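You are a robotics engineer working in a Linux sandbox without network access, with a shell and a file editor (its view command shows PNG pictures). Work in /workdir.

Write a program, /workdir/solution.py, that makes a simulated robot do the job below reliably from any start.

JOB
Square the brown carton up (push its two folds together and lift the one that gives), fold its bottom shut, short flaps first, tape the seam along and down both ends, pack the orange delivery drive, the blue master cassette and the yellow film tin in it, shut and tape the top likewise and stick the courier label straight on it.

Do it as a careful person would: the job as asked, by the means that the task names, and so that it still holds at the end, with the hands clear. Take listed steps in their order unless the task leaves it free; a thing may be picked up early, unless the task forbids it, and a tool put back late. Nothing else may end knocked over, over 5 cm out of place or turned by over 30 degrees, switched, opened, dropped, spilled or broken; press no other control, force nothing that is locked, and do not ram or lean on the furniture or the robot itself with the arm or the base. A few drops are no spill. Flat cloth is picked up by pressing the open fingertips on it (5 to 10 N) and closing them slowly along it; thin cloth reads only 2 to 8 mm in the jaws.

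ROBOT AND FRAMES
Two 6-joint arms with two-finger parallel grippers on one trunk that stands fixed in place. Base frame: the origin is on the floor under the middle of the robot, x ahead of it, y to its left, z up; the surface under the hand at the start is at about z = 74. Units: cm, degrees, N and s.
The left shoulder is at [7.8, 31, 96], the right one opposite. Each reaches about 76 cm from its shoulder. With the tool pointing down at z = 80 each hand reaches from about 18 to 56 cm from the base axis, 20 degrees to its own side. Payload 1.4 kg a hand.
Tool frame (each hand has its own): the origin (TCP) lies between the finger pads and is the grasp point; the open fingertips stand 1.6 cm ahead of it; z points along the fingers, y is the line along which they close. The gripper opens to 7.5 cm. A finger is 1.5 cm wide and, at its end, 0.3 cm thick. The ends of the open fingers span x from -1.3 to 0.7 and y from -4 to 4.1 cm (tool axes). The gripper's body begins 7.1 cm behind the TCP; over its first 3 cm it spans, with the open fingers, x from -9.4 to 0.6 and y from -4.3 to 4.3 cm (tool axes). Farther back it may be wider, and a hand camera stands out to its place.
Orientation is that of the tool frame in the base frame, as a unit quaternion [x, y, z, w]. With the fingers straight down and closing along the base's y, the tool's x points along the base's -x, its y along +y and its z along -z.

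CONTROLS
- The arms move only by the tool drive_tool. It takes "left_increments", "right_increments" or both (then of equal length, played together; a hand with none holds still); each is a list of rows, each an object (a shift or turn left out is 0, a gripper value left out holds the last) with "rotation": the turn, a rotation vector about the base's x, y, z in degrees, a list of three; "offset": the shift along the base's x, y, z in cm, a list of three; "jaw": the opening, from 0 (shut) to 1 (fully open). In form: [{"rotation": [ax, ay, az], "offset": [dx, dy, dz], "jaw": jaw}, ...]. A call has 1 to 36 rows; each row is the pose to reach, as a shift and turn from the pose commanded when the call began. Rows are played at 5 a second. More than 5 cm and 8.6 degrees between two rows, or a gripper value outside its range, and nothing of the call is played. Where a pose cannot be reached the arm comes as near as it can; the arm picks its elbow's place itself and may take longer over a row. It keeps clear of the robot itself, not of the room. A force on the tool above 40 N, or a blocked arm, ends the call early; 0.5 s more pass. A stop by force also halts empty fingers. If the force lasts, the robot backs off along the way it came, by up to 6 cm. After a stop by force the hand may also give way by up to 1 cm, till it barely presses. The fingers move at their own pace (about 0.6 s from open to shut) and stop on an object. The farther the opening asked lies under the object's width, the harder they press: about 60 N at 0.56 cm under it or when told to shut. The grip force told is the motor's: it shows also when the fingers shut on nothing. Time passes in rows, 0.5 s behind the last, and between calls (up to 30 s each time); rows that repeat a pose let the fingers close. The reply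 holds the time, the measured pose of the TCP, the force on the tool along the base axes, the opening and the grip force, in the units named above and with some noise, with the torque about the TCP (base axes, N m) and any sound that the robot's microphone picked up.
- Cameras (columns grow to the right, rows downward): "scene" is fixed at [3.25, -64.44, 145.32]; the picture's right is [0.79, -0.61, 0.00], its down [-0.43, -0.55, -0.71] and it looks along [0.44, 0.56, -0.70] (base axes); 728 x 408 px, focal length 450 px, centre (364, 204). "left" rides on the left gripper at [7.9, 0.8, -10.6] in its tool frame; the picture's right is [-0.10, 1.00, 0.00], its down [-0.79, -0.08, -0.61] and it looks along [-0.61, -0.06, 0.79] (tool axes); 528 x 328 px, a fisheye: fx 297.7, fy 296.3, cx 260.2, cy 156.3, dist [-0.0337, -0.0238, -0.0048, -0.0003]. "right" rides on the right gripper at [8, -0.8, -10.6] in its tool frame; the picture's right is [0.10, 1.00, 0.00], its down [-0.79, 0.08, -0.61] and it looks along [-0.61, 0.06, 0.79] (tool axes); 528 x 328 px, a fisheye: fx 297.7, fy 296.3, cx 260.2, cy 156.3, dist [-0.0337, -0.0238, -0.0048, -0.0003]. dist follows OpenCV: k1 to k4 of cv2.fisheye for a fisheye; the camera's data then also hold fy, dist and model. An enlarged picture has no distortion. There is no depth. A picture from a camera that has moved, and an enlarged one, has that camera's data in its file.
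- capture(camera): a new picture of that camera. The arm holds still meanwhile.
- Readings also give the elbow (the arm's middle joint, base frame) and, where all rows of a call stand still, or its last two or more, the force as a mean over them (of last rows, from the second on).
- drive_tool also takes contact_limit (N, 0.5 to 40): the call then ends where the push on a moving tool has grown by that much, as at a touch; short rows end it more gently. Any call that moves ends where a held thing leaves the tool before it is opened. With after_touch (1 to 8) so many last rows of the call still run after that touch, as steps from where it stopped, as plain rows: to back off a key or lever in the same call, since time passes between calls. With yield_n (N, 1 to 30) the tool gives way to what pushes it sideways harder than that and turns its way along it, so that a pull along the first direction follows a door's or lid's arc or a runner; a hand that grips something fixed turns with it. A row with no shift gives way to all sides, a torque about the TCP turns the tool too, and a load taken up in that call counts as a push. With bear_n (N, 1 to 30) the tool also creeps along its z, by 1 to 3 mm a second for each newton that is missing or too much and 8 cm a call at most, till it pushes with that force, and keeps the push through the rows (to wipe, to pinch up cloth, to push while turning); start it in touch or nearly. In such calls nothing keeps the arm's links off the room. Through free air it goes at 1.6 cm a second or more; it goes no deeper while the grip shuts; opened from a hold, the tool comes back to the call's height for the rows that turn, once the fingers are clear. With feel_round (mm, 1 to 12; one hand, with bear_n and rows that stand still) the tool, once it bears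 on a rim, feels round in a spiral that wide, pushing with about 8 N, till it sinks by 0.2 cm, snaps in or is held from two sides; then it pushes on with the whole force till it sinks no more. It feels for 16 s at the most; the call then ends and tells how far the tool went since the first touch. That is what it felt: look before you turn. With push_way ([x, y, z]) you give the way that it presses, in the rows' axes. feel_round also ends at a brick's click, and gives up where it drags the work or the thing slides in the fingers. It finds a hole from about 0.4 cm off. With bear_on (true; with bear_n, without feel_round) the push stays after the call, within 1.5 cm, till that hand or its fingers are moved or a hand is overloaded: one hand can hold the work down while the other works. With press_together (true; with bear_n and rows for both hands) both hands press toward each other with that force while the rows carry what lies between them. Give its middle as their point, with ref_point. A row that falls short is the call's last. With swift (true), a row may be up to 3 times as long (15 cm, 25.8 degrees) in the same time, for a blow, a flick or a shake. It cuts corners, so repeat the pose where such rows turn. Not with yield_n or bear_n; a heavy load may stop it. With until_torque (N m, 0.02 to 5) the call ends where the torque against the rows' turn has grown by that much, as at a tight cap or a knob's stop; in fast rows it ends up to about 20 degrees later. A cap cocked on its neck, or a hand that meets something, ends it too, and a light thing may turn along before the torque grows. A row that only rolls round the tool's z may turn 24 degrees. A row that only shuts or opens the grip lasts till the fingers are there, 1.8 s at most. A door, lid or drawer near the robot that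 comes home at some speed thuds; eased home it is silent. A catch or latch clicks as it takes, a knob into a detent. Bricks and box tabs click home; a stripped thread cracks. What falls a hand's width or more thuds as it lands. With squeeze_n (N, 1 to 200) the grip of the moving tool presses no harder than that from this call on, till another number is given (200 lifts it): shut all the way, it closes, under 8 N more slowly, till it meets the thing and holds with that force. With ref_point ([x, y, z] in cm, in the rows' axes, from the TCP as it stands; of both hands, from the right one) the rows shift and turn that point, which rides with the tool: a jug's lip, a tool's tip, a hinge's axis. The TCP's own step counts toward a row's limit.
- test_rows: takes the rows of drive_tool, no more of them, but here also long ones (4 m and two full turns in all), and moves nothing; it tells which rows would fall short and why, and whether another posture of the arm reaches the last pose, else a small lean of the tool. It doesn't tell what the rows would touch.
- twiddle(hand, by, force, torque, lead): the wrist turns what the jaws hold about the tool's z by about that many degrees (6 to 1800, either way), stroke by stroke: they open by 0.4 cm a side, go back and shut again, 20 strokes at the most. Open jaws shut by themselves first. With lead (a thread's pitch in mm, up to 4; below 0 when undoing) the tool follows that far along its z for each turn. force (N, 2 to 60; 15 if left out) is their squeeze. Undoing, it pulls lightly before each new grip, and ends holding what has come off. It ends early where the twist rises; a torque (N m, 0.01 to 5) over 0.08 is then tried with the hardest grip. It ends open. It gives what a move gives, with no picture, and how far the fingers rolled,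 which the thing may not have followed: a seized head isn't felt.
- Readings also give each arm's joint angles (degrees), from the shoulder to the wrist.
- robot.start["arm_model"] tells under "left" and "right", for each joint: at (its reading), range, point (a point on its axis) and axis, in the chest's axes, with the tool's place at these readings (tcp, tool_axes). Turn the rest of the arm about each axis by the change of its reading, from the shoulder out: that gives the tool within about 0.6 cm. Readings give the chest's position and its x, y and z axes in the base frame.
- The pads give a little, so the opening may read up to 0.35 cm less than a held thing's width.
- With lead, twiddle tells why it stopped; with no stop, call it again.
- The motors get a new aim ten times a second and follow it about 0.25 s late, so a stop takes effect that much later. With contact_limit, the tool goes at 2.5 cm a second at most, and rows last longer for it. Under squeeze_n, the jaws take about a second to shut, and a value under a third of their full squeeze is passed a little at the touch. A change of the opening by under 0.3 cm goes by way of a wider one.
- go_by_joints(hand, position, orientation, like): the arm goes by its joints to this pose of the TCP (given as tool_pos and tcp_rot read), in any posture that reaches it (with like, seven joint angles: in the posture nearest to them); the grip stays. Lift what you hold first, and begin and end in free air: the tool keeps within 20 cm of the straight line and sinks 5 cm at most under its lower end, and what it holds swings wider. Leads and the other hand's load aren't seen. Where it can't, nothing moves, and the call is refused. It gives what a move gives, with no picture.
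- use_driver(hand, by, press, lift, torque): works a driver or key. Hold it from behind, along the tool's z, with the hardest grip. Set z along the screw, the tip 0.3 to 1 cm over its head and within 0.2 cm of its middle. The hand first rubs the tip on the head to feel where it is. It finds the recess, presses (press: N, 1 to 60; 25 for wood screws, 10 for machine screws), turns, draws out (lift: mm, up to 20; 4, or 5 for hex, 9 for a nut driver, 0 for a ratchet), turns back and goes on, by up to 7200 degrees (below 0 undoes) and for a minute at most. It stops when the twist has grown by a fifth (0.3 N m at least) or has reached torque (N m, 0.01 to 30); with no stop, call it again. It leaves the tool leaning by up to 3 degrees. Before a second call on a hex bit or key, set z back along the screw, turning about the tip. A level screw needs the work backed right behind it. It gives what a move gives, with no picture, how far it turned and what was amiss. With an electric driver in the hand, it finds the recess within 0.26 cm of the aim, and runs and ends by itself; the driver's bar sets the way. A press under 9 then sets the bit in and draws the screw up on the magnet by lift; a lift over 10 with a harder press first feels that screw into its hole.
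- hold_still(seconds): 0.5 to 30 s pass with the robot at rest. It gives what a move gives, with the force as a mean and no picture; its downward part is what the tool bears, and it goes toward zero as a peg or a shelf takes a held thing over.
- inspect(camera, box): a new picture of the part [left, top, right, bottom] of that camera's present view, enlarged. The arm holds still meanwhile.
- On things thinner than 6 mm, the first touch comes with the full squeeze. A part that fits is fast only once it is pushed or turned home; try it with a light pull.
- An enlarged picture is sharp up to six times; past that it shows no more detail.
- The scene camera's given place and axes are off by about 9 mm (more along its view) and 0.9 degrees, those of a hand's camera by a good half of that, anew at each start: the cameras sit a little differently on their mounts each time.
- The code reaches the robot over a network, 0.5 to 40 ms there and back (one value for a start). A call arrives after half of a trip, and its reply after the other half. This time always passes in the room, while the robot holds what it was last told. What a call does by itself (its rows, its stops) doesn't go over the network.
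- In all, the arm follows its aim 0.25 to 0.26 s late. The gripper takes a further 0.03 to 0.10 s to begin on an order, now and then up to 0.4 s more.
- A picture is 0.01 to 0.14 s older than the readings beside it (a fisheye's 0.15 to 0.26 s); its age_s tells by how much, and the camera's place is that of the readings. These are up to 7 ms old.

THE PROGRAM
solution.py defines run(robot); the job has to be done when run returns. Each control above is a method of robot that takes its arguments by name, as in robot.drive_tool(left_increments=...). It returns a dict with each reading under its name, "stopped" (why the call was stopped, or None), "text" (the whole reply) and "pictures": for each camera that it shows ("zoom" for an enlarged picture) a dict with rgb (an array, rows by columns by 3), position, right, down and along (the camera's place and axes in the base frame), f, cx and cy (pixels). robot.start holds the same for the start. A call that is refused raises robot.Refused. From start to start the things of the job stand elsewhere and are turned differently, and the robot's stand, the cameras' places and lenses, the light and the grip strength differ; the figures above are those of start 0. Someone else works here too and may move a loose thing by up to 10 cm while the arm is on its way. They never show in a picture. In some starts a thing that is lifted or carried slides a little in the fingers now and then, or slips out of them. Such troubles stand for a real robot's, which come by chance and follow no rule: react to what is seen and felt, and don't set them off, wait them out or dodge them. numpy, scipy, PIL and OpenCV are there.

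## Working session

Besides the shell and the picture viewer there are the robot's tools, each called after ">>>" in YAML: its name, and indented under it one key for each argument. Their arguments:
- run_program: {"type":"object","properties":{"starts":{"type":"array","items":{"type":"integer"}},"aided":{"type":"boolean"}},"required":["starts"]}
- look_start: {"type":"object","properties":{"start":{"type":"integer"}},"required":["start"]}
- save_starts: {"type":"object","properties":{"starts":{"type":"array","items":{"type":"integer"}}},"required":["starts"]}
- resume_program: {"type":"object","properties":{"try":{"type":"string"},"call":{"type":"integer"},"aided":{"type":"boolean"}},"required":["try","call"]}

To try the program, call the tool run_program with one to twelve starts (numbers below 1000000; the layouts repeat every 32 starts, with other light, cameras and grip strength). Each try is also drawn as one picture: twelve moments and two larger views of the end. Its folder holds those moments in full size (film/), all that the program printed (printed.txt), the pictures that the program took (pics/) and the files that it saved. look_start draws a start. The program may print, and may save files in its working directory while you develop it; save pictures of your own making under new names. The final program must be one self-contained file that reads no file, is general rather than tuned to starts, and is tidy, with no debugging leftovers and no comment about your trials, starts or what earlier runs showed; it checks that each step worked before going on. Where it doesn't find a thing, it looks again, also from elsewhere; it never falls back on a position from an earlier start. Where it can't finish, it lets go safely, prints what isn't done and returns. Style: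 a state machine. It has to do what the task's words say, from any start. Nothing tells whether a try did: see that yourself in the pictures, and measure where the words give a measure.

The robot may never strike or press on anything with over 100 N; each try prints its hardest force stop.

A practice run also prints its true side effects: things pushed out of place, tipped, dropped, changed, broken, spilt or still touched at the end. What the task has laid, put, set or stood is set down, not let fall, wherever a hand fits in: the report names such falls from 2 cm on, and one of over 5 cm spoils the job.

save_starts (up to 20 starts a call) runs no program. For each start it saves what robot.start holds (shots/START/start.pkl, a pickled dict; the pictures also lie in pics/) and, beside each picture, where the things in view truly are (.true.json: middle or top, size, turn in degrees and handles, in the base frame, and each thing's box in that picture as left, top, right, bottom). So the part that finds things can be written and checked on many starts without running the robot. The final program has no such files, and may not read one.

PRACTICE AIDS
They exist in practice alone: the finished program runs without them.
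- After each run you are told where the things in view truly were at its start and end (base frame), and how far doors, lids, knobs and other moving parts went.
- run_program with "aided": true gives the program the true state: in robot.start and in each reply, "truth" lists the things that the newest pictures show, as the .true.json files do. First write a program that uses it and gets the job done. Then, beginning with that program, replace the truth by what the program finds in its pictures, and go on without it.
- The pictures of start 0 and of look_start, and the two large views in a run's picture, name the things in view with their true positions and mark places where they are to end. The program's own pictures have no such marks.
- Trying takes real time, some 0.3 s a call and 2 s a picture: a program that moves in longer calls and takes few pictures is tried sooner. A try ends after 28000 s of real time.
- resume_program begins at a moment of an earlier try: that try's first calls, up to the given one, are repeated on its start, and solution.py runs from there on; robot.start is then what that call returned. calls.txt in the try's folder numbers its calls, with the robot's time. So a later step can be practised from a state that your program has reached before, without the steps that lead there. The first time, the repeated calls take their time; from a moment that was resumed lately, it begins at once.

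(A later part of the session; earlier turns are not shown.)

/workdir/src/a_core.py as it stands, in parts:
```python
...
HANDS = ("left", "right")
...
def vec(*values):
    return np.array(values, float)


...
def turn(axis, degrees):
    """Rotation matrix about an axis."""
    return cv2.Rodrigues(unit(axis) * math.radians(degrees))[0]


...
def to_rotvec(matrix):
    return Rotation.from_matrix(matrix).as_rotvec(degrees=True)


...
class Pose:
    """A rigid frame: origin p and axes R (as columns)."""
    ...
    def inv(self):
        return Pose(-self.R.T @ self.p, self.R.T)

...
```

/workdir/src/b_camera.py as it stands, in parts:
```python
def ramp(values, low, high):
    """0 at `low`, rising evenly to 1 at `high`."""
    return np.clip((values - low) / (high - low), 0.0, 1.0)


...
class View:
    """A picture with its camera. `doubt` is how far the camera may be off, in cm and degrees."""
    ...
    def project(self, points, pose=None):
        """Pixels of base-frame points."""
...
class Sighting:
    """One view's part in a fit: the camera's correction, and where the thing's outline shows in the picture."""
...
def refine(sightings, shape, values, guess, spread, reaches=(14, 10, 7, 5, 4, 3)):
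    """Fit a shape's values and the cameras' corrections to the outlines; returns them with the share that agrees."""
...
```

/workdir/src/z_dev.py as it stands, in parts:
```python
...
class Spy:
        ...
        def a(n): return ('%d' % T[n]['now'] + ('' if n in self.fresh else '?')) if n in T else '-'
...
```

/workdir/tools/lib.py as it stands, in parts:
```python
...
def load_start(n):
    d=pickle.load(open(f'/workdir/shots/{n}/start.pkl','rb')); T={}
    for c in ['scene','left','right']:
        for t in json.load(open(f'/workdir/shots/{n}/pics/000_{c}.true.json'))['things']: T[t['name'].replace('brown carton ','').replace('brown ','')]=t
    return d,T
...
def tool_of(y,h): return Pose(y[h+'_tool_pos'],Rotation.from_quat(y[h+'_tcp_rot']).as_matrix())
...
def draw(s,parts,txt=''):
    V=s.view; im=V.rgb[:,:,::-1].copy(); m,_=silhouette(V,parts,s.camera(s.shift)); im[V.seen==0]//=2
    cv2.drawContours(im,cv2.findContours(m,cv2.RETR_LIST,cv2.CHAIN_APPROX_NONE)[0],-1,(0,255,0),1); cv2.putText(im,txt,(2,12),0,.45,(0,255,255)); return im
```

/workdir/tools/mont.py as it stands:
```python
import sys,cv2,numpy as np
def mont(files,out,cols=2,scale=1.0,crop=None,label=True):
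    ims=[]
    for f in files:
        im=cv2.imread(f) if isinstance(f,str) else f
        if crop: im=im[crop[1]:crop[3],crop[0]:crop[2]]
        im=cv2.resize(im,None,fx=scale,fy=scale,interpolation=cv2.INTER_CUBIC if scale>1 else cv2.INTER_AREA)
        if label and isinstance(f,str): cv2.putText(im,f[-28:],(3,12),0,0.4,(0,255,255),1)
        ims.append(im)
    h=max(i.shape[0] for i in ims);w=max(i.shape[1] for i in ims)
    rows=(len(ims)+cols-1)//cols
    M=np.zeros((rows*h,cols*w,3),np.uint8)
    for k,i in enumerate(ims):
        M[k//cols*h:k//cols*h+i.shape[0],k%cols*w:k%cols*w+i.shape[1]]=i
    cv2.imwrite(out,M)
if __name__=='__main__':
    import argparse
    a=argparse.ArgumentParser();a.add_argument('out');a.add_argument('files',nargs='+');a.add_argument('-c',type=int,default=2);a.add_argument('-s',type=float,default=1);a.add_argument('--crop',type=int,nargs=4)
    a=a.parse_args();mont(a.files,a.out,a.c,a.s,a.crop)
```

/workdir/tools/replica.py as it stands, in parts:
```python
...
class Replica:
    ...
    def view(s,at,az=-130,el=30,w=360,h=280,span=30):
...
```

```bash
cd /workdir && cat tools/replica.py tools/rrun.py tools/lib.py; cat tools/layouts.json
```

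```text
"""My own rough MuJoCo stand-in for the robot, built from measurements. SI inside."""
exec(open('/workdir/tools/lib.py').read())
import mujoco
def S(v): return ' '.join('%.6g'%x for x in np.ravel(v))
def Q(R): return S(Rotation.from_matrix(R).as_quat(scalar_first=True))
def box(c,h,extra=''): return '<geom type="box" pos="%s" size="%s" %s/>'%(S(np.array(c)/100),S(np.array(h)/100),extra)
def cyl(a,b,r,extra='',t='cylinder'): return '<geom type="%s" fromto="%s" size="%g" %s/>'%(t,S(np.r_[a,b]/100),r/100,extra)
LAY=json.load(open('/workdir/tools/layouts.json'))
class Replica:
    class Refused(Exception): pass
    def __init__(s,start,seed=0,err=1.0,**P):
        rng=s.rng=np.random.default_rng(seed*100+start); U=lambda a,b:(a+b)/2+min(err,1)*rng.uniform(-1,1)*(b-a)/2
        s.P=P=dict(dict(mu=U(0.9,1.4),tor=U(0.0005,0.0015),fr=U(0.7,1.6),crease=U(0.85,1.2),mass=0.07,mut=U(0.4,0.55)),**P)
        d,T=load_start(start); lay=LAY[str(start)]; s.T0=T
        s.M={h:ArmModel(d['arm_model'][h],Pose(d['chest position'])) for h in HANDS}
        meshes='';body='';act='';eq='';ex=''
        for sg,nm in((1,'p'),(-1,'n')):
            th=lambda z:0.3+(1.6-z)*0.2
            for k,prof in enumerate(([(0.3,1.6),(-1.0,1.6),(-4.6,-3.7),(0.8,-3.7)],[(0.8,-3.7),(-4.6,-3.7),(-10,-6),(-10,-7.1),(1.0,-7.1)])):
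                meshes+='<mesh name="f%s%d" vertex="%s"/>'%(nm,k,S(np.array([(x,sg*y,z) for x,z in prof for y in(0,th(z))])/100))
        for h in HANDS:
            M=s.M[h]; p=M.points; bit=2 if h=='left' else 4; cc='contype="%d" conaffinity="%d" rgba=".35 .35 .4 1" '%(bit,7-bit); n=lambda t:cc+'name="%s_%s"'%(h,t)
            links=['',cyl(p[1],p[2],3.3,n('upper'),'capsule'),cyl(p[2]+6*unit(np.cross(p[3]-p[2],M.axes[2])),p[3],3.0,n('fore'),'capsule'),
                   cyl(p[3]-3*M.axes[3],p[3]+3*M.axes[3],3.2,n('j4'))+cyl(p[4]-0.5*unit(p[4]-p[5]-((p[4]-p[5])@M.axes[5])*M.axes[5]),p[4]+4.5*unit(p[4]-p[5]-((p[4]-p[5])@M.axes[5])*M.axes[5]),2.9,n('j5')),'','']
            for k in range(6):
                kp,kv,fl=(80,5,0.55) if k<3 else (10,0.9,0.05)
                body+='<body gravcomp="1"><inertial pos="%s" mass="%g" diaginertia=".001 .001 .001"/><joint name="%s%d" pos="%s" axis="%s" armature="%g" damping="%g" frictionloss="%g" range="%s"/>%s'%(S((p[k]+p[min(k+1,5)])/200),1 if k<3 else .4,h,k,S(p[k]/100),S(M.axes[k]),.03 if k<3 else .003,kv,fl*P['fr'],S(np.radians([M.low[k]-2-M.at[k],M.high[k]+2-M.at[k]])),links[k])
                act+='<position name="%s%d" joint="%s%d" kp="%g"/>'%(h,k,h,k,kp)
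            E=Pose(err*rng.normal(0,0.2,3),from_rotvec(err*rng.normal(0,2.0,3))); s.__dict__['E'+h]=E; W=M.tool@E
            body+='<body name="%s_tool" gravcomp="1" pos="%s" quat="%s"><inertial pos="-.04 0 -.1" mass=".4" diaginertia=".001 .001 .001"/>'%(h,S(W.p/100),Q(W.R))+box((-4.4,0,-8.4),(5,4.3,1.3),n('body'))+cyl((-4.4,0,-9),(-4.4,0,-20),2.9,n('motor'))+cyl((-2,0,-12.5),(8,0,-11.6),.5,n('stalk'),'capsule')+box((8.8,.8 if h=='left' else -.8,-11.6),(1.3,1.3,1.3),n('cam')+' euler="0 -.66 0"')
            for sg,nm in((1,'p'),(-1,'n')):
                body+='<body gravcomp="1"><inertial pos="0 0 -.04" mass=".08" diaginertia="1e-4 1e-4 1e-4"/><joint name="%sf%s" type="slide" axis="0 %d 0" range="0 .0375" armature="2" damping="150"/>'%(h,nm,sg)+''.join('<geom type="mesh" mesh="f%s%d" %s priority="1" condim="4" friction="%g %g 0.0001"/>'%(nm,k,n('finger'+nm+str(k)),P['mu'],P['tor']) for k in(0,1))+'</body>'
                act+='<position name="%sf%s" joint="%sf%s" kp="20000" forcerange="-60 60"/>'%(h,nm,h,nm)
            eq+='<joint joint1="%sfp" joint2="%sfn"/>'%(h,h)
            body+='</body>'*7
        c=lay['carton']; Rz=turn(Z,c[2]+90); R=Rz@np.array([Y,Z,X]).T
        den='density="%g" rgba=".8 .55 .3 1" friction="%g"'%(P['mass']/(2*33*22.5*.35e-6),P['mut']); s.cre=[]
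        def hinge(n,ax,l,rg=''):
            Mf=(0.0205*9/16 if 'flap' in n else 0.0028)*l*P['crease']; s.cre.append((n,Mf)); return '<joint name="%s" axis="%s" stiffness="%g" damping="0.01" armature="2e-4" %s/>'%(n,ax,Mf/math.radians(9),rg or 'range="-2.74 %g"'%(1.58 if l==20 else 2.74))
        def wall(n,l):   # wall along local -x from its hinge, outside is -y
            hz=4.8 if l==20 else 4.45; t=box((-l/2,-.175,0),(l/2,.175,hz),den+' name="%s wall"'%n)
            for e,sg in(('top',1),('bottom',-1)):
                f='%s %s flap'%(n,e); t+='<body name="%s" pos="%s">'%(f,S(vec(-l/2,-.175,sg*hz)/100))+hinge(f,'%d 0 0'%-sg,l)+box((0,0,sg*3.32),(l/2-P.get('slot',.3),.175,3.32),den.replace('.55 .3','.62 .35' if sg>0 else '.45 .3')+' name="%s"'%f)+'</body>'
            return t
        body+='<body name="carton" pos="%s" quat="%s"><freejoint name="carton"/>'%(S(vec(c[0],c[1],74.36)/100+R@X*.1),Q(R))+wall('front',20)
        body+='<body>'+hinge('left wall','0 0 -1',18,'range=".035 3.1"')+'<body pos="-.13 0 0" euler="0 0 3.14159265">'+wall('left',13)+'</body><body pos="-.13 0 0">'+hinge('back wall','0 0 1',9)+'<body pos="-.2 0 0" euler="0 0 3.14159265">'+wall('back',20)+'</body></body></body>'
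        body+='<body pos="-.2 0 0">'+hinge('right wall','0 0 -1',9)+wall('right',13)+'</body></body>'
        eq+='<joint joint1="left wall" joint2="right wall" solimp=".999 .9999 .001"/><joint joint1="left wall" joint2="back wall" solimp=".999 .9999 .001"/>'
        s.items=[n for n in T if n.split()[0] in('orange','blue') or 'tin' in n.split()]
        for n in s.items:
            t=T[n]; hh=np.array(t['size'])/2; e='name="%s" mass=".08" rgba=".2 .4 1 1" friction=".5"'%n
            body+='<body name="%s" pos="%s" quat="%s"><freejoint/>'%(n,S(np.array(t['centre'])/100),Q(turn(Z,t['yaw'])))+(cyl((0,0,-hh[2]),(0,0,hh[2]),hh[0],e) if 'tin' in n else box((0,0,0),hh,e))+'</body>'
        g=lay['gun']; e=lambda n,m:'name="gun_%s" mass="%g" rgba="1 .2 .2 1" friction=".5"'%(n,m)
        body+='<body name="red tape gun" pos="%s" quat="%s"><freejoint/>'%(S(vec(g[0],g[1],76.9)/100),Q(turn(Z,g[2])))+box((-9.35,-1.7,0),(6,1,1.6),e('handle',.08))+cyl((3.4,.85,-2.4),(3.4,.85,2.5),5.4,e('roll',.2))+cyl((14.1,-5,-2.5),(14.1,-5,2.5),1.25,e('roller',.02).replace('friction=".5"','friction=".1" priority="2"'))+box((3.5,-1.2,-2.8),(7.5,2.6,.1),e('plate',.05))+box((12,-3.8,-2.8),(2,1.3,.1),e('nose',.01))+box((-5,-1.2,-2.8),(1,2.6,.1),e('heel',.01))+box((12.7,-2.6,0),(.2,.1,2.5),e('blade',.005))+'</body>'
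        f=lay['feeder'];l=lay['leaflet'];tx,ty=lay['table']
        world=box((tx+45,ty+80,72),(45,80,2),'name="table" rgba=".7 .7 .7 1" friction="%g"'%P['mut'])+box((1,0,82),(13,40,2.5),'name="stand" contype="0" conaffinity="7" rgba=".2 .2 .2 1"')
        world+=box((f[0],f[1],77.7),(6,5.9,3.75),'name="feeder" rgba=".2 .2 .2 1" euler="0 0 %g"'%math.radians(f[2]))
        L=Pose((l[0],l[1],87.2),turn(Z,l[2]+90)); world+=box(L@vec(0,0,0),(.2,21,16.2),'name="leaflet" rgba="1 1 .9 1" quat="%s"'%Q(L.R@turn(Y,35)))
        xml='<mujoco><compiler angle="radian"/><option timestep="0.002" integrator="implicitfast" cone="elliptic" impratio="10"><flag multiccd="enable"/></option><default><geom solref=".004 1" solimp=".98 .999 .0005"/><equality solref=".004 1"/></default><asset>%s</asset><worldbody>%s</worldbody><equality>%s</equality><actuator>%s</actuator></mujoco>'%(meshes,world+body,eq,act)
        s.m=m=mujoco.MjModel.from_xml_string(xml); s.d=mujoco.MjData(m)
        s.ci=np.array([m.joint(n).qposadr[0] for n,_ in s.cre])
        s.isflap=np.array(['flap' in n for n,_ in s.cre]); s.rest=np.zeros(len(s.cre))
        for w in('left','back','right'): s.d.joint(w+' wall').qpos=0.035; m.qpos_spring[m.joint(w+' wall').qposadr[0]]=0.035
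        s.qi={h:[m.joint(h+str(k)).qposadr[0] for k in range(6)] for h in HANDS}; s.ai={h:[m.actuator(h+str(k)).id for k in range(6)] for h in HANDS}
        s.cmd={h:s.M[h].tool for h in HANDS}; s.q={h:s.M[h].at.copy() for h in HANDS}; s.jaw={h:1. for h in HANDS}; s.jc=dict(s.jaw)
        for h in HANDS:
            for n in'pn': s.d.joint(h+'f'+n).qpos=.0375
        s.hits={}; s.frames=[]; s.n=0; s.names=[m.geom(i).name for i in range(m.ngeom)]
        s._run(0.1,s.q); s.start=dict(s._reply(),arm_model=d['arm_model'],pictures=d['pictures'])
    def put(s,B,th,flaps={}):
        d=vec(-math.cos(math.radians(th)),math.sin(math.radians(th)),0); s.d.joint('carton').qpos[:]=np.r_[B@(10*X-6.5*d)/100,Rotation.from_matrix(B.R).as_quat(scalar_first=True)]
        for n,a in [(w+' wall',th) for w in('left','back','right')]+list(flaps.items()):
            s.d.joint(n).qpos=math.radians(a); s.m.qpos_spring[s.m.joint(n).qposadr[0]]=math.radians(a); s.rest[[c[0] for c in s.cre].index(n)]=math.radians(a)
        s._run(0.3,{}); s.hits={}
    def _run(s,dt,q1):
        n=max(1,int(round(dt/0.02))); q0=dict(s.q); m,d=s.m,s.d
        for i in range(n):
            for h in HANDS:
                d.ctrl[s.ai[h]]=np.radians(q0[h]+(q1.get(h,q0[h])-q0[h])*(i+1)/n-s.M[h].at)
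                s.jc[h]+=np.clip(s.jaw[h]-(0.1 if s.jaw[h]==0 else 0)-s.jc[h],-.033,.033); d.ctrl[s.ai[h][5]+1:s.ai[h][5]+3]=s.jc[h]*.0375
            for _ in range(5):
                mujoco.mj_step(m,d,2); th=d.qpos[s.ci]; y=math.radians(9); k=9/50
                s.rest=np.maximum(s.rest,0.64*th-0.2); m.qpos_spring[s.ci]=np.where(s.isflap,np.clip(s.rest,th-0.28,th+0.28),np.clip(m.qpos_spring[s.ci],(th-y)/(1+k),(th+y)/(1+k)))
        s.q.update(q1); f=np.zeros(6)
        for i,(a,b) in enumerate(d.contact.geom[:d.ncon]):
            a,b=sorted((s.names[a],s.names[b])); arm=[x for x in(a,b) if x.startswith(('left_','right_'))]; ab=a+'|'+b
            if any('finger' not in x for x in arm) or len(arm)==2 or any(k in ab for k in('leaflet','feeder','stand')) or ('table' not in ab and 'handle' not in ab and ('gun' in ab or a in s.items or b in s.items)):
                mujoco.mj_contactForce(m,d,i,f); key=ab.replace('fingerp','finger').replace('fingern','finger')
                if f[0]>0.05: s.hits[key]=max(s.hits.get(key,0),f[0])
    def _joints(s,h): return np.degrees(s.d.qpos[s.qi[h]])+s.M[h].at
    def _force(s,h):
        q=s._joints(h); P,pts,ax=s.M[h].chain(q); J=np.vstack([np.cross(ax,P.p-pts).T/100,ax.T])
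        return np.linalg.solve(J@J.T+1e-5*np.eye(6),J@s.d.qfrc_constraint[[s.m.joint(h+str(k)).dofadr[0] for k in range(6)]])
    def _reply(s,stopped=None,text=''):
        d=s.d; r={'stopped':stopped,'t':d.time,'pictures':{},'chest position':[0,0,96],'chest axes':np.eye(3).tolist()}
        for h in HANDS:
            q=s._joints(h); P=s.M[h].chain(q)[0]; F=s._force(h)
            r.update({h+'_tool_pos':P.p.tolist(),h+'_tcp_rot':Rotation.from_matrix(P.R).as_quat().tolist(),h+'_force':F[:3].tolist(),h+'_wrist_torque':F[3:].tolist(),h+'_width':200*d.joint(h+'fp').qpos[0],h+'_joint angles':np.insert(q,2,0).tolist()})
        T=[]
        for n,_ in s.cre:
            a=math.degrees(d.joint(n).qpos[0]); T.append(dict(name=n,centre=d.geom(n).xpos*100,pivot=d.joint(n).xanchor*100,now=180-a if n=='back wall' else a))
        R=d.geom('front wall').xmat.reshape(3,3); T.append(dict(name='carton',centre=d.geom('front wall').xpos*100,yaw=heading(-R[:,0])))
        for n in s.items+['red tape gun']:
            R=d.body(n).xmat.reshape(3,3); T.append(dict(name=n,centre=d.body(n).xpos*100,yaw=heading(R[:,0]),tilt=math.degrees(math.acos(min(1,R[2,2]))),R=R.copy(),handles=[d.body(n).xpos*100+R@vec(-9.35,-1.7,0)]))
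        T.append(s.T0['courier label']); r['truth']=T
        if s.hits: text+='\nHIT '+', '.join('%s %.1f'%kv for kv in s.hits.items()); s.hits={}
        r['text']='t: '+text; return r
    def drive_tool(s,left_increments=None,right_increments=None,contact_limit=None,squeeze_n=None,**k):
        rows={h:r for h,r in zip(HANDS,(left_increments,right_increments)) if r}; c0=dict(s.cmd); n=len(next(iter(rows.values()))); text=''
        P={h:[c0[h]]+[Pose(c0[h].p+r['offset'],from_rotvec(r['rotation'])@c0[h].R) for r in rows[h]] for h in rows}
        for h in rows:
            if squeeze_n: s.m.actuator_forcerange[s.ai[h][5]+1:s.ai[h][5]+3,0]=-min(60,squeeze_n)
            for a,b in zip(P[h],P[h][1:]):
                if a.gap(b)[0]>5 or a.gap(b)[1]>8.6 or n>36: raise s.Refused('row too long %s'%(a.gap(b),))
        for i in range(n):
            q={}
            for h in rows:
                q[h],miss=s.M[h].solve(P[h][i+1],2.0); s.cmd[h]=P[h][i+1]; s.jaw[h]=rows[h][i].get('jaw',s.jaw[h])
                if miss>3 and h not in text: text+='\n%s hand out of reach row %d %s'%(h,i,q[h].round())
                if body_gap(s.M[h],q[h])<0 and 'BODY' not in text: text+='\nBODY %s row %d'%(h,i)
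            s._run(max(0.2,max(np.abs(q[h]-s.q[h]).max() for h in q)/90),q)
            for h in rows:
                if np.linalg.norm(s._force(h)[:3])>40:
                    for g in HANDS: s.q[g]=s._joints(g); s.cmd[g]=s.M[g].chain(s.q[g])[0]
                    s._run(0.5,{}); return s._reply('force stop '+h,text)
        s._run(0.5,{}); return s._reply(None,text)
    def hold_still(s,seconds): s._run(seconds,{}); return s._reply()
    def view(s,at,az=-130,el=30,w=360,h=280,span=30):
        at=np.array(at,float); b=turn(Z,az)@turn(Y,-el)@X; r=unit(np.cross(Z,b)); up=np.cross(b,r); eye=at+120*b
        xs,ys=np.meshgrid(np.linspace(-1,1,w),np.linspace(1,-1,h)*h/w); v=(-b+(xs[...,None]*r+ys[...,None]*up)*span/120).reshape(-1,3); v/=np.linalg.norm(v,axis=1)[:,None]
        gid=np.zeros(len(v),np.int32); dist=np.zeros(len(v)); nrm=np.zeros(len(v)*3)
        for i,nm in enumerate(s.names): s.m.geom_group[i]=1 if nm.endswith(('upper','fore','stand')) else 0
        mujoco.mj_multiRay(s.m,s.d,eye/100,v.ravel(),np.array([1,0,0,0,0,0],np.uint8),1,-1,gid,dist,nrm,len(v),10.)
        sh=0.45+0.55*np.abs(nrm.reshape(-1,3)@unit(b+0.6*Z+.4*r)); im=(s.m.geom_rgba[gid,:3]*sh[:,None]*255*(gid>=0)[:,None]).reshape(h,w,3).astype(np.uint8)
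        g=gid.reshape(h,w); im[1:,1:][(g[1:,1:]!=g[:-1,1:])|(g[1:,1:]!=g[1:,:-1])]//=2
        s.frames.append(im[:,:,::-1].copy())
# rrun.py exp.py start[:seed[:err]] ... [-q] [k=v]
import sys; exec(open('/workdir/tools/replica.py').read())
os.chdir('/workdir/tmp'); quiet='-q' in sys.argv; PAR={a.split('=')[0]:float(a.split('=')[1]) for a in sys.argv if '=' in a}
OUT=[]
def log(*a): OUT.append(' '.join(str(x) for x in a))
def snap(s,c,cm=22,az=-150,el=25):
    if not quiet: s._r.view(c,az,el,span=cm*1.2)
RESUME=None; REPLICA=True
exec(compile(open('/workdir/'+sys.argv[1]).read(),sys.argv[1],'exec'))
def one(a):
    OUT.clear(); v=a.split(':'); R=Replica(int(v[0]),int(v[1]) if len(v)>1 else 0,float(v[2]) if len(v)>2 else float(len(v)>1),**PAR)
    s,A=begin(R)
    try: main(s,A)
    except Exception as e:
        import traceback; log('!',traceback.format_exc()[-500:] if not quiet else repr(e))
    if R.frames: mont(R.frames,'/workdir/tmp/a.png',cols=min(4,len(R.frames)))
    return '\n'.join(['== %s %s'%(a,' '.join('%s %.3g'%kv for kv in R.P.items()))]+OUT) if not quiet else a+' '+' ; '.join(l.strip() for l in OUT if l.startswith('!') or 'stopped' in l or ('-h' in sys.argv and 'HIT' in l))
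import multiprocessing as mp
with mp.Pool(2) as p:
    for o in p.imap(one,[a for a in sys.argv[2:] if a[0].isdigit()]): print(o,flush=True)
import glob as _g
for _f in sorted(_g.glob('/workdir/src/*.py')): exec(compile(open(_f).read(),_f,'exec'))
import json
def load_start(n):
    d=pickle.load(open(f'/workdir/shots/{n}/start.pkl','rb')); T={}
    for c in ['scene','left','right']:
        for t in json.load(open(f'/workdir/shots/{n}/pics/000_{c}.true.json'))['things']: T[t['name'].replace('brown carton ','').replace('brown ','')]=t
    return d,T
def rundir(n): return glob.glob('/workdir/runs/%03d_start%d'%n if isinstance(n,tuple) else '/workdir/runs/%03d_*'%n)[0]
def load_rec(n): return {r['n']:r for r in pickle.load(open(rundir(n)+'/rec.pkl','rb'))}
def load_pic(n,k,rec=None):
    r=(rec or load_rec(n))[k]; p=dict(next(iter(r['reply']['pictures'].values())))
    p['rgb']=cv2.imread(glob.glob(rundir(n)+'/my/%03d_*.png'%k)[0])[:,:,::-1].copy(); return p
def truth_of(r): return {t['name'].replace('brown carton ','').replace('brown ',''):t for t in r['reply'].get('truth',[])}
_d,_=load_start(0)
MODEL={h:ArmModel(_d['arm_model'][h],Pose(_d['chest position'])) for h in HANDS}
def ortho(V,frame,xr,yr,ppc,grid=1):
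    xs=np.arange(xr[0],xr[1],1/ppc); ys=np.arange(yr[0],yr[1],1/ppc)
    g=np.stack([*np.meshgrid(xs,ys),np.zeros((len(ys),len(xs)))],-1)
    im=V.sample(frame@g)[:,:,::-1].copy(); ov=im.copy()
    if grid:
        for x in range(int(math.ceil(xr[0]/grid))*grid,int(xr[1])+1,grid):
            k=int((x-xr[0])*ppc); cv2.line(ov,(k,0),(k,9999),(0,255,0),1); cv2.putText(im,str(x),(k,10),0,.33,(255,255,0))
        for y in range(int(math.ceil(yr[0]/grid))*grid,int(yr[1])+1,grid):
            k=int((y-yr[0])*ppc); cv2.line(ov,(0,k),(9999,k),(0,255,0),1); cv2.putText(im,str(y),(0,k),0,.33,(255,255,0))
    return cv2.addWeighted(im,.8,ov,.2,0)
import sys; sys.path.insert(0,'/workdir/tools')
from mont import mont
def tool_of(y,h): return Pose(y[h+'_tool_pos'],Rotation.from_quat(y[h+'_tcp_rot']).as_matrix())
TIP=vec(-.3,0,1.6)
def feas(h,P,seed=None,floor=74.5):
    M=MODEL[h]; q,miss=M.solve(P,4.0)
    if miss>0.5: return None,'ik'
    _,pts,_=M.chain(q)
    balls=[(P@vec(8.7,0,-11.6),2.0),(P@vec(-4.4,0,-14),3.2),(P@vec(-4.4,0,-19),3.5),(pts[3],4.5),(pts[4],4)]+[(P@vec(x,y,-8),.5) for x in(1,-10) for y in(-4.5,4.5)]
    for p,r in balls:
        if p[2]-r<floor: return None,'table'
    if body_gap(M,q)<0: return None,'body'
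    return q,''

def body_gap(M,q):
    P,pts,_=M.chain(q); g=[]
    for p,r in ((P@vec(8.7,0,-11.6),4.1),(pts[3],7.3),(pts[4],7.3),(P@vec(-4.4,0,-18),5.5),(P@vec(-4.4,0,-8),6.7)):
        g.append(np.hypot(max(p[0]-14.2,0),max(p[2]-84.5,0))-r); g.append(np.linalg.norm(np.r_[(p-pts[0])[:2],max(0,p[2]-96)])-5-r)
    return min(g)

def ik(h,p,R):
    """vectorised closed form; p (...,3), R (...,3,3) -> joints (...,6), room (deg), W, J4 point"""
    M=MODEL[h]; W=p+R@vec(-4.39,0,-16.62); b=M.points[0]; d=W-b
    q1=np.arctan2(d[...,1],d[...,0]); f=np.stack([np.cos(q1),np.sin(q1),0*q1],-1); l=np.stack([-np.sin(q1),np.cos(q1),0*q1],-1)
    z=R[...,2]; dot=lambda a,b:(a*b).sum(-1)
    q5=np.arcsin(np.clip(-dot(z,l),-1,1)); pit=np.arctan2(-z[...,2],dot(z,f)); e=f*np.cos(pit)[...,None]-Z*np.sin(pit)[...,None]
    x0=-f*np.sin(pit)[...,None]-Z*np.cos(pit)[...,None]; q6=np.arctan2(dot(np.cross(x0,R[...,0]),z),dot(x0,R[...,0]))
    J4=W-7.4*e; r=dot(J4-b,f)-2.0; hh=J4[...,2]-95.99; a,c=26.4,math.hypot(24.5,6); D=np.hypot(r,hh)
    cs=(D*D-a*a-c*c)/(2*a*c); bend=np.arccos(np.clip(cs,-1,1)); q2=np.arctan2(r,hh)-np.arctan2(c*np.sin(bend),a+c*np.cos(bend)); q3=bend+math.atan2(6,24.5)
    q=np.degrees(np.stack([q1,q2,q3,pit-q2-q3+math.pi/2,q5+math.pi/2,q6],-1))
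    rooms=np.minimum(q-M.low,M.high-q); rooms[...,2]=np.minimum(rooms[...,2],(a+c-0.5-D)*5)
    return q,rooms,W,J4
def room(h,P):
    q,rooms,W,J4=ik(h,P.p,P.R); b=MODEL[h].points[0]; g=[]
    for p,r in ((P@vec(8.7,0,-11.6),4.1),(J4,7.3),(W,7.3),(P@vec(-4.4,0,-8),6.7)):
        g.append(np.hypot(max(p[0]-14.2,0),max(p[2]-84.5,0))-r); g.append(np.linalg.norm(np.r_[(p-b)[:2],max(0,p[2]-96)])-5-r)
    v=list(rooms)+[5*min(g)]; k=int(np.argmin(v)); return v[k],'123456B'[k]
def ikf(h,p,R,loads):
    """closed-form joints plus commanded joints under loads [(force,point offset from p)]; rooms of both"""
    M=MODEL[h]; q,rooms,W,J4=ik(h,p,R); a=np.radians(q); f=np.stack([np.cos(a[...,0]),np.sin(a[...,0]),0*a[...,0]],-1); l=np.cross(Z,f)
    S=M.points[0]*vec(1,1,0)+96*Z+2*f; E=S+26.4*(f*np.sin(a[...,1:2])+Z*np.cos(a[...,1:2])); e=(W-J4)/7.4
    ax=[Z+0*f,l,l,l,np.cross(l,e),R[...,2]+0*f]; pt=[S-2*f,S,E,J4,W,W]
    dq=np.stack([sum((np.cross(ax[k],p+o-pt[k])*F).sum(-1) for F,o in loads) for k in range(6)],-1)/M.STIFFNESS
    return q,np.minimum(rooms,np.minimum(q+dq-M.low,M.high-q-dq)),W,dq
def truth_upto(rec,k):
    T={}
    for n in sorted(rec):
        if n<=k: T.update(truth_of(rec[n]))
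    return T
def draw(s,parts,txt=''):
    V=s.view; im=V.rgb[:,:,::-1].copy(); m,_=silhouette(V,parts,s.camera(s.shift)); im[V.seen==0]//=2
    cv2.drawContours(im,cv2.findContours(m,cv2.RETR_LIST,cv2.CHAIN_APPROX_NONE)[0],-1,(0,255,0),1); cv2.putText(im,txt,(2,12),0,.45,(0,255,255)); return im
{"0": {"carton": [39.50010266294887, -16.163159914622227, -121.0], "feeder": [61.37540230041636, 12.497831166763014, -97.0], "table": [21, -54], "leaflet": [70.7, -20, -90], "gun": [41.6, -41.85, 3]}, "1": {"carton": [37.992354272097984, -11.944794428244233, -103.0], "feeder": [61.37540230041636, 11.197831166763013, -97.0], "table": [22, -54], "leaflet": [70.7, -20, -90], "gun": [45.6, -39.85, 3]}, "2": {"carton": [39.368693836893556, -20.98814875769838, -83.0], "feeder": [60.73936970537729, 8.829669684742598, -79.0], "table": [21, -66], "leaflet": [71.7, -25, -90], "gun": [42.6, -57.85, 3]}, "3": {"carton": [37.67699196054675, -13.760980454275854, -84.0], "feeder": [62.00197589671079, 20.398342255478905, -76.0], "table": [27, -59], "leaflet": [76.7, -24, -90], "gun": [47.6, -44.85, 3]}, "4": {"carton": [45.98976901109126, -0.9070228102746737, -86.0], "feeder": [71.59798972916302, 21.615168339118252, -88.0], "table": [34, -48], "leaflet": [84.7, -16, -90], "gun": [55.6, -38.85, 3]}, "5": {"carton": [52.094244045969205, -6.419811016220364, -93.0], "feeder": [64.8676128742199, 22.497308815549587, -57.0], "table": [28, -50], "leaflet": [77.7, -19, -90], "gun": [48.1, -37, 1]}, "6": {"carton": [47.08401773198533, -2.8339458804598356, -85.0], "feeder": [65.36602035278725, 25.353375215596046, -116.0], "table": [28, -43], "leaflet": [76.7, -8, -90], "gun": [50.1, -31.9, 6]}, "7": {"carton": [38.52283417048019, -2.7986022194185116, -79.0], "feeder": [62.591961365857415, 22.430196363355613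, -86.0], "table": [26, -46], "leaflet": [76.7, -11, -90], "gun": [48.7, -35.6, 4]}, "8": {"carton": [50.76612038450025, -12.14107073965495, -113.0], "feeder": [79.53766601639305, 13.710587275985397, -113.0], "table": [38, -55], "leaflet": [87.7, -22, -90], "gun": [58.6, -42.85, 3]}, "9": {"carton": [49.197441473480204, -4.346577886150504, -92.0], "feeder": [64.53549718315607, 19.38598957640176, -53.0], "table": [30, -52], "leaflet": [78.7, -19, -90], "gun": [48.6, -39.85, 3]}, "10": {"carton": [42.54670900730082, -16.06351539803219, -70.0], "feeder": [59.397989729163015, 7.4848316608817465, -92.0], "table": [27, -55], "leaflet": [74.7, -26, -90], "gun": [45.9, -45, 0]}, "11": {"carton": [41.55688847041409, -15.387039989430587, -105.0], "feeder": [65.32794666229262, 15.121199111965579, -50.0], "table": [29, -54], "leaflet": [78.7, -20, -90], "gun": [50.6, -41.85, 3]}}
```

View /workdir/start0/pics/000_scene.png

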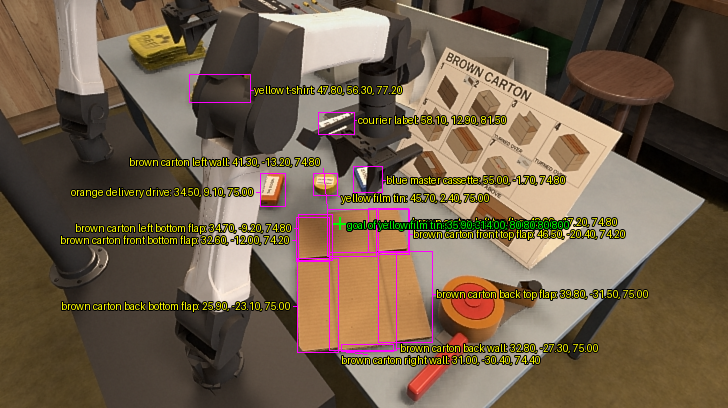

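```bash
cd /workdir && cat > tools/plan.py <<'EOF'
exec(open('/workdir/tools/lib.py').read())
LAY=json.load(open('/workdir/tools/layouts.json'))
K=4.2
def px(p): return (int((38-p[1])*K),int((92-p[0])*K))
def rect(im,c,yaw,l,w,col,t=1):
    R=turn(Z,yaw); cv2.polylines(im,[np.array([px(vec(c[0],c[1],0)+R@vec(a*l/2,b*w/2,0)) for a,b in((1,1),(1,-1),(-1,-1),(-1,1))])],True,col,t)
def base(n):
    d,T=load_start(n); lay=LAY[str(n)]; im=np.full((int(80*K),int(108*K),3),255,np.uint8)
    for x in range(20,91,10): cv2.line(im,px((x,38)),px((x,-70)),(230,230,230)); cv2.putText(im,str(x),px((x,37)),0,.3,(0,0,0))
    for y in range(-60,31,10): cv2.line(im,px((92,y)),px((10,y)),(230,230,230)); cv2.putText(im,str(y),px((13,y+2)),0,.3,(0,0,0))
    tx,ty=lay['table']; cv2.polylines(im,[np.array([px((tx,40)),px((tx,ty)),px((95,ty))])],False,(90,90,90),1)
    c=lay['carton']; rect(im,vec(*c[:2],0)+turn(Z,c[2])@X*6.5,c[2],33.3,22.9,(30,100,170),2)
    f=lay['feeder']; rect(im,f,f[2],12,11.8,(0,0,0),2); l=lay['leaflet']; rect(im,l,0,19,42,(150,200,200),1)
    g=lay['gun']; G=Pose((g[0],g[1],0),turn(Z,g[2])); rect(im,G@vec(-9.35,-1.7,0),g[2],12,2,(0,0,255),2); cv2.circle(im,px(G@vec(3.4,.85,0)),int(5.4*K),(0,0,255),2); cv2.circle(im,px(G@vec(14.1,-5,0)),5,(0,0,255),2)
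    for nm,col in(('orange delivery drive',(0,140,255)),('blue master cassette',(255,60,0)),('yellow film tin',(0,200,200)),('courier label',(200,0,200))):
        if nm in T:
            t=T[nm]
            if 'tin' in nm: cv2.circle(im,px(t['centre']),int(2.8*K),col,2)
            else: rect(im,t['centre'],t['yaw'],t['size'][0],t['size'][1],col,2)
    cv2.putText(im,str(n),(40,20),0,.6,(0,0,0),2); cv2.rectangle(im,(0,0),im.shape[1::-1],(0,0,0)); return im
if __name__=='__main__': mont([base(n) for n in range(12)],'/workdir/tmp/a.png',cols=4)
EOF
python3 tools/plan.py; python3 - <<'EOF'
exec(open('/workdir/tools/lib.py').read())
d,T=load_start(0)
for k in ('orange delivery drive','yellow film tin','courier label','red tape gun','carton'): print(T[k])
print(json.load(open('/workdir/shots/0/pics/000_scene.true.json')).keys())
EOF
```

```text
{'name': 'orange delivery drive', 'centre': [34.5, 9.1, 75.0], 'size': [9.5, 5.5, 2.0], 'yaw': -132.0, 'tilt': 0, 'foot_top_z': [74.0, 76.0], 'box': [450, 19, 508, 107]}
{'name': 'yellow film tin', 'centre': [45.7, 2.4, 75.0], 'size': [5.6, 5.6, 2.1], 'yaw': -41.0, 'tilt': 0, 'foot_top_z': [74.0, 76.1], 'box': [403, 109, 444, 152]}
{'name': 'courier label', 'centre': [58.1, 12.9, 81.5], 'size': [5.6, 10.0, 0.0], 'yaw': -97.0, 'tilt': 0, 'foot_top_z': [81.4, 81.6], 'box': [430, 200, 485, 252]}Traceback (most recent call last):
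  File "<stdin>", line 3, in <module>
KeyError: 'red tape gun'
```

View /workdir/tmp/a.png

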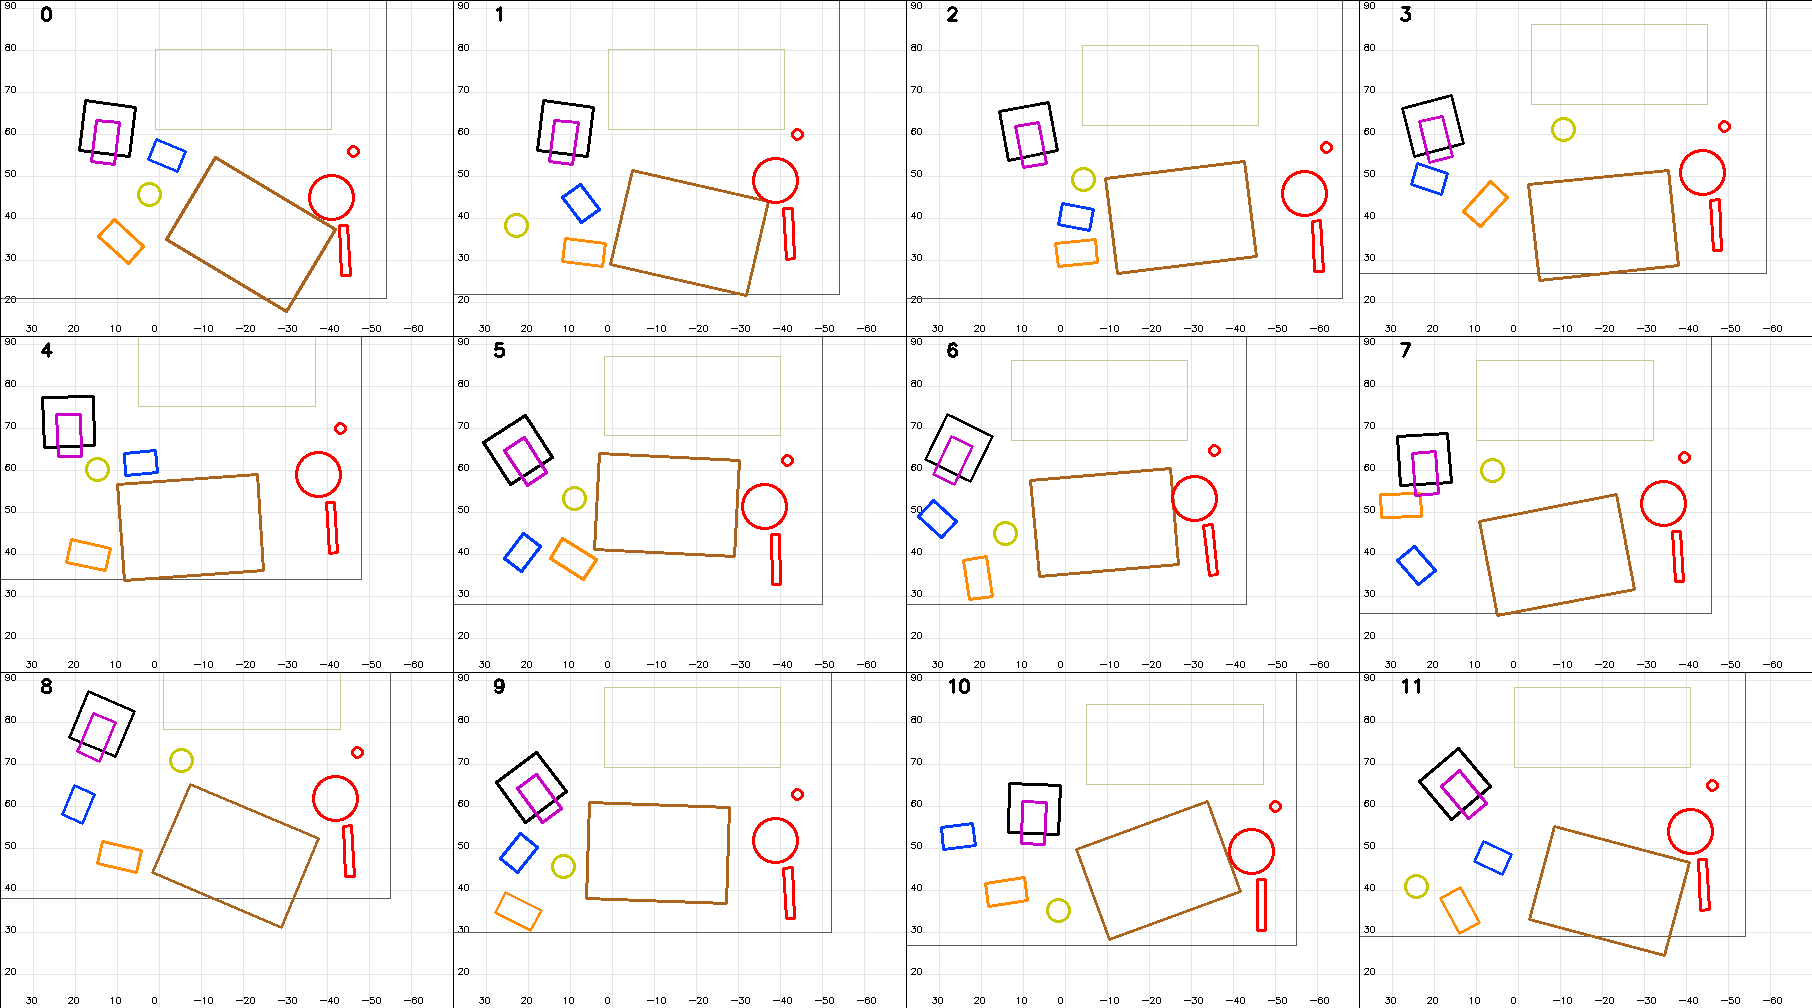

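```bash
cd /workdir && python3 - <<'EOF'
exec(open('/workdir/tools/lib.py').read())
ims=[]
for n in range(6):
    d,T=load_start(n)
    for h in HANDS:
        V=View.of(d['pictures'][h],(1,1)); tool=tool_of(d,h)
        m=tool.inv()@V.pose
        if n<3: print(n,h,m.p,to_rotvec(m.R),V.focal,V.centre,V.dist)
        im=cv2.resize(V.rgb[:,:,::-1],None,fx=2,fy=2,interpolation=cv2.INTER_CUBIC)
        for sg in(1,-1):
            for p in((0.3,3.75*sg,1.6),(-1,3.75*sg,1.6),(0.3,4.05*sg,1.6),(0.8,3.75*sg,-3.7),(0.8,5.1*sg,-3.7),(-4.6,3.75*sg,-3.7)):
                q=(V.project(tool@vec(*p))+.5)*2-.5; cv2.circle(im,tuple(int(round(x)) for x in q),2,(0,255,0),-1)
        ims.append(im[240:656,130:930])
mont(ims[:6],'tmp/a.png',cols=2)
c=pickle.load(open('tmp/cal.pkl','rb')); print(type(c),len(c)); 
EOF
```

```text
0 left [  7.84   0.79 -10.7 ] [-28.2  -31.27  91.89] [297.7 296.3] [259.7 155.8] [-0.03 -0.02 -0.   -0.  ]
0 right [  8.01  -0.78 -10.75] [-30.48 -27.63  81.3 ] [297.7 296.3] [259.7 155.8] [-0.03 -0.02 -0.   -0.  ]
1 left [  7.99   0.83 -10.69] [-28.57 -31.25  91.79] [297.7 296.3] [259.7 155.8] [-0.03 -0.02 -0.   -0.  ]
1 right [  7.93  -0.85 -10.78] [-30.7  -27.77  81.18] [297.7 296.3] [259.7 155.8] [-0.03 -0.02 -0.   -0.  ]
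2 left [  7.99   0.68 -10.69] [-28.43 -31.21  91.85] [297.7 296.3] [259.7 155.8] [-0.03 -0.02 -0.   -0.  ]
2 right [  7.93  -0.7  -10.84] [-30.57 -27.59  81.07] [297.7 296.3] [259.7 155.8] [-0.03 -0.02 -0.   -0.  ]
<class 'list'> 48
```

View /workdir/tmp/a.png

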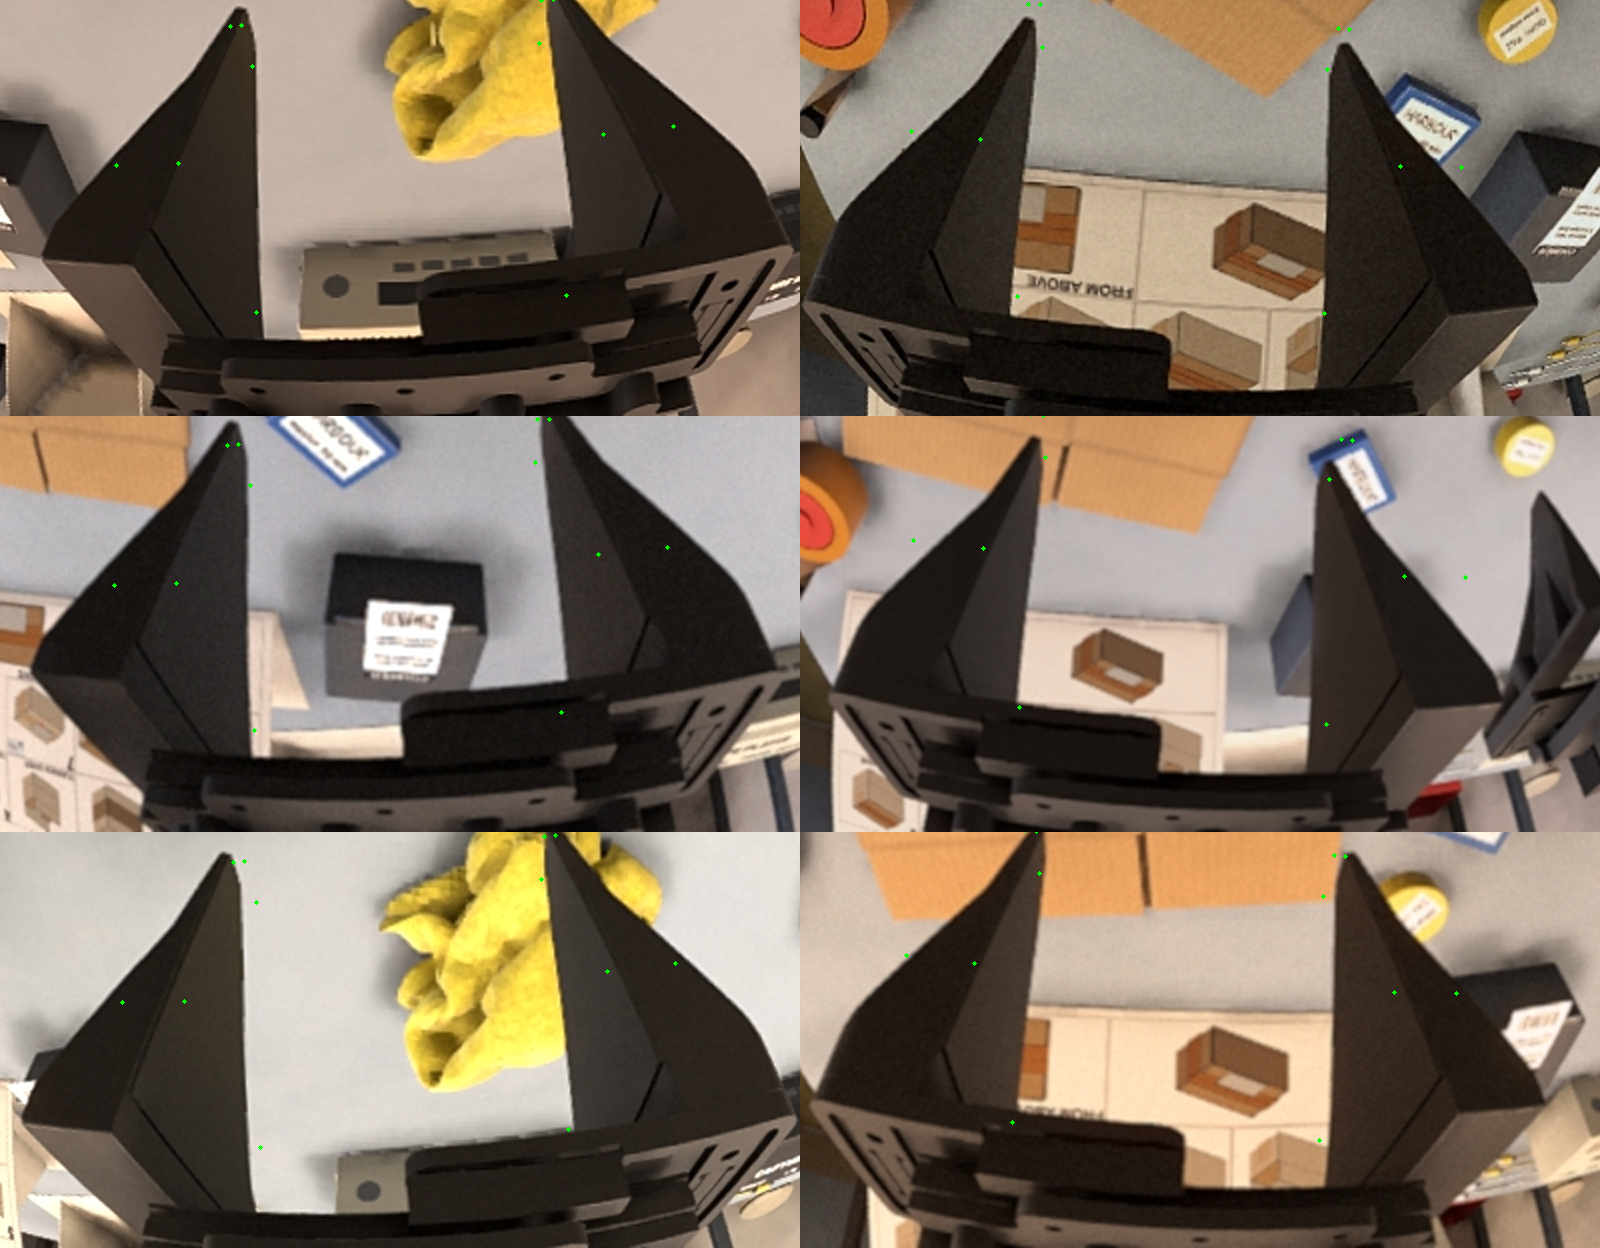

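```bash
cd /workdir && cat > tmp/fing.py <<'EOF'
exec(open('/workdir/tools/lib.py').read())
S=[]
for n in range(12):
    d,T=load_start(n)
    for h in HANDS:
        V=View.of(d['pictures'][h],(.35,.35)); V.pose=tool_of(d,h).inv()@V.pose
        S.append(Sighting(V,2*ramp(V.smooth.max(-1),120,60)-1))
def shape(v):
    t,k1,k2,k3,rx,r0=v; out=[]
    secs=[(1.6,0.1,t,-0.7),(0.9,0.45,t+.1,r0),(-2,0.6,k1,r0+(rx-r0)*2.9/5.9),(-5,0.65,k2,rx),(-6.3,0.65,k3,rx-1)]
    for sg in(1,-1):
        pts=[np.array([(x1,sg*(3.75+y),z),(x0,sg*3.75,z),(x1,sg*(3.75+0.4*y),z)]) for z,x1,y,x0 in secs]
        out+=[np.vstack(pts[:3]),np.vstack(pts[2:])]
    return out
for s in S: s.view.seen[int(s.view.project(vec(.6,0,-5.8))[1]):]=0
v0=vec(.25,.9,2.2,2.5,-5.5,-1.3)
v,ag=refine(S,shape,v0,v0,vec(.2,1,1,1,1,.3),(25,18,14,10,7,5,4,3,3)); print(v,ag)
sh=np.array([s.shift for s in S]); print(sh.mean(0),sh.std(0))
mont([draw(s,shape(v))[100:280,60:470] for s in S[:12]],'tmp/a.png',cols=4)
EOF
python3 tmp/fing.py
```

```text
[ 0.17  0.81  2.04  2.24 -5.14 -1.45] 0.87513226
[-0.1   0.05 -0.04 -0.   -0.02 -0.02] [0.4  0.29 0.37 0.15 0.06 0.08]
```

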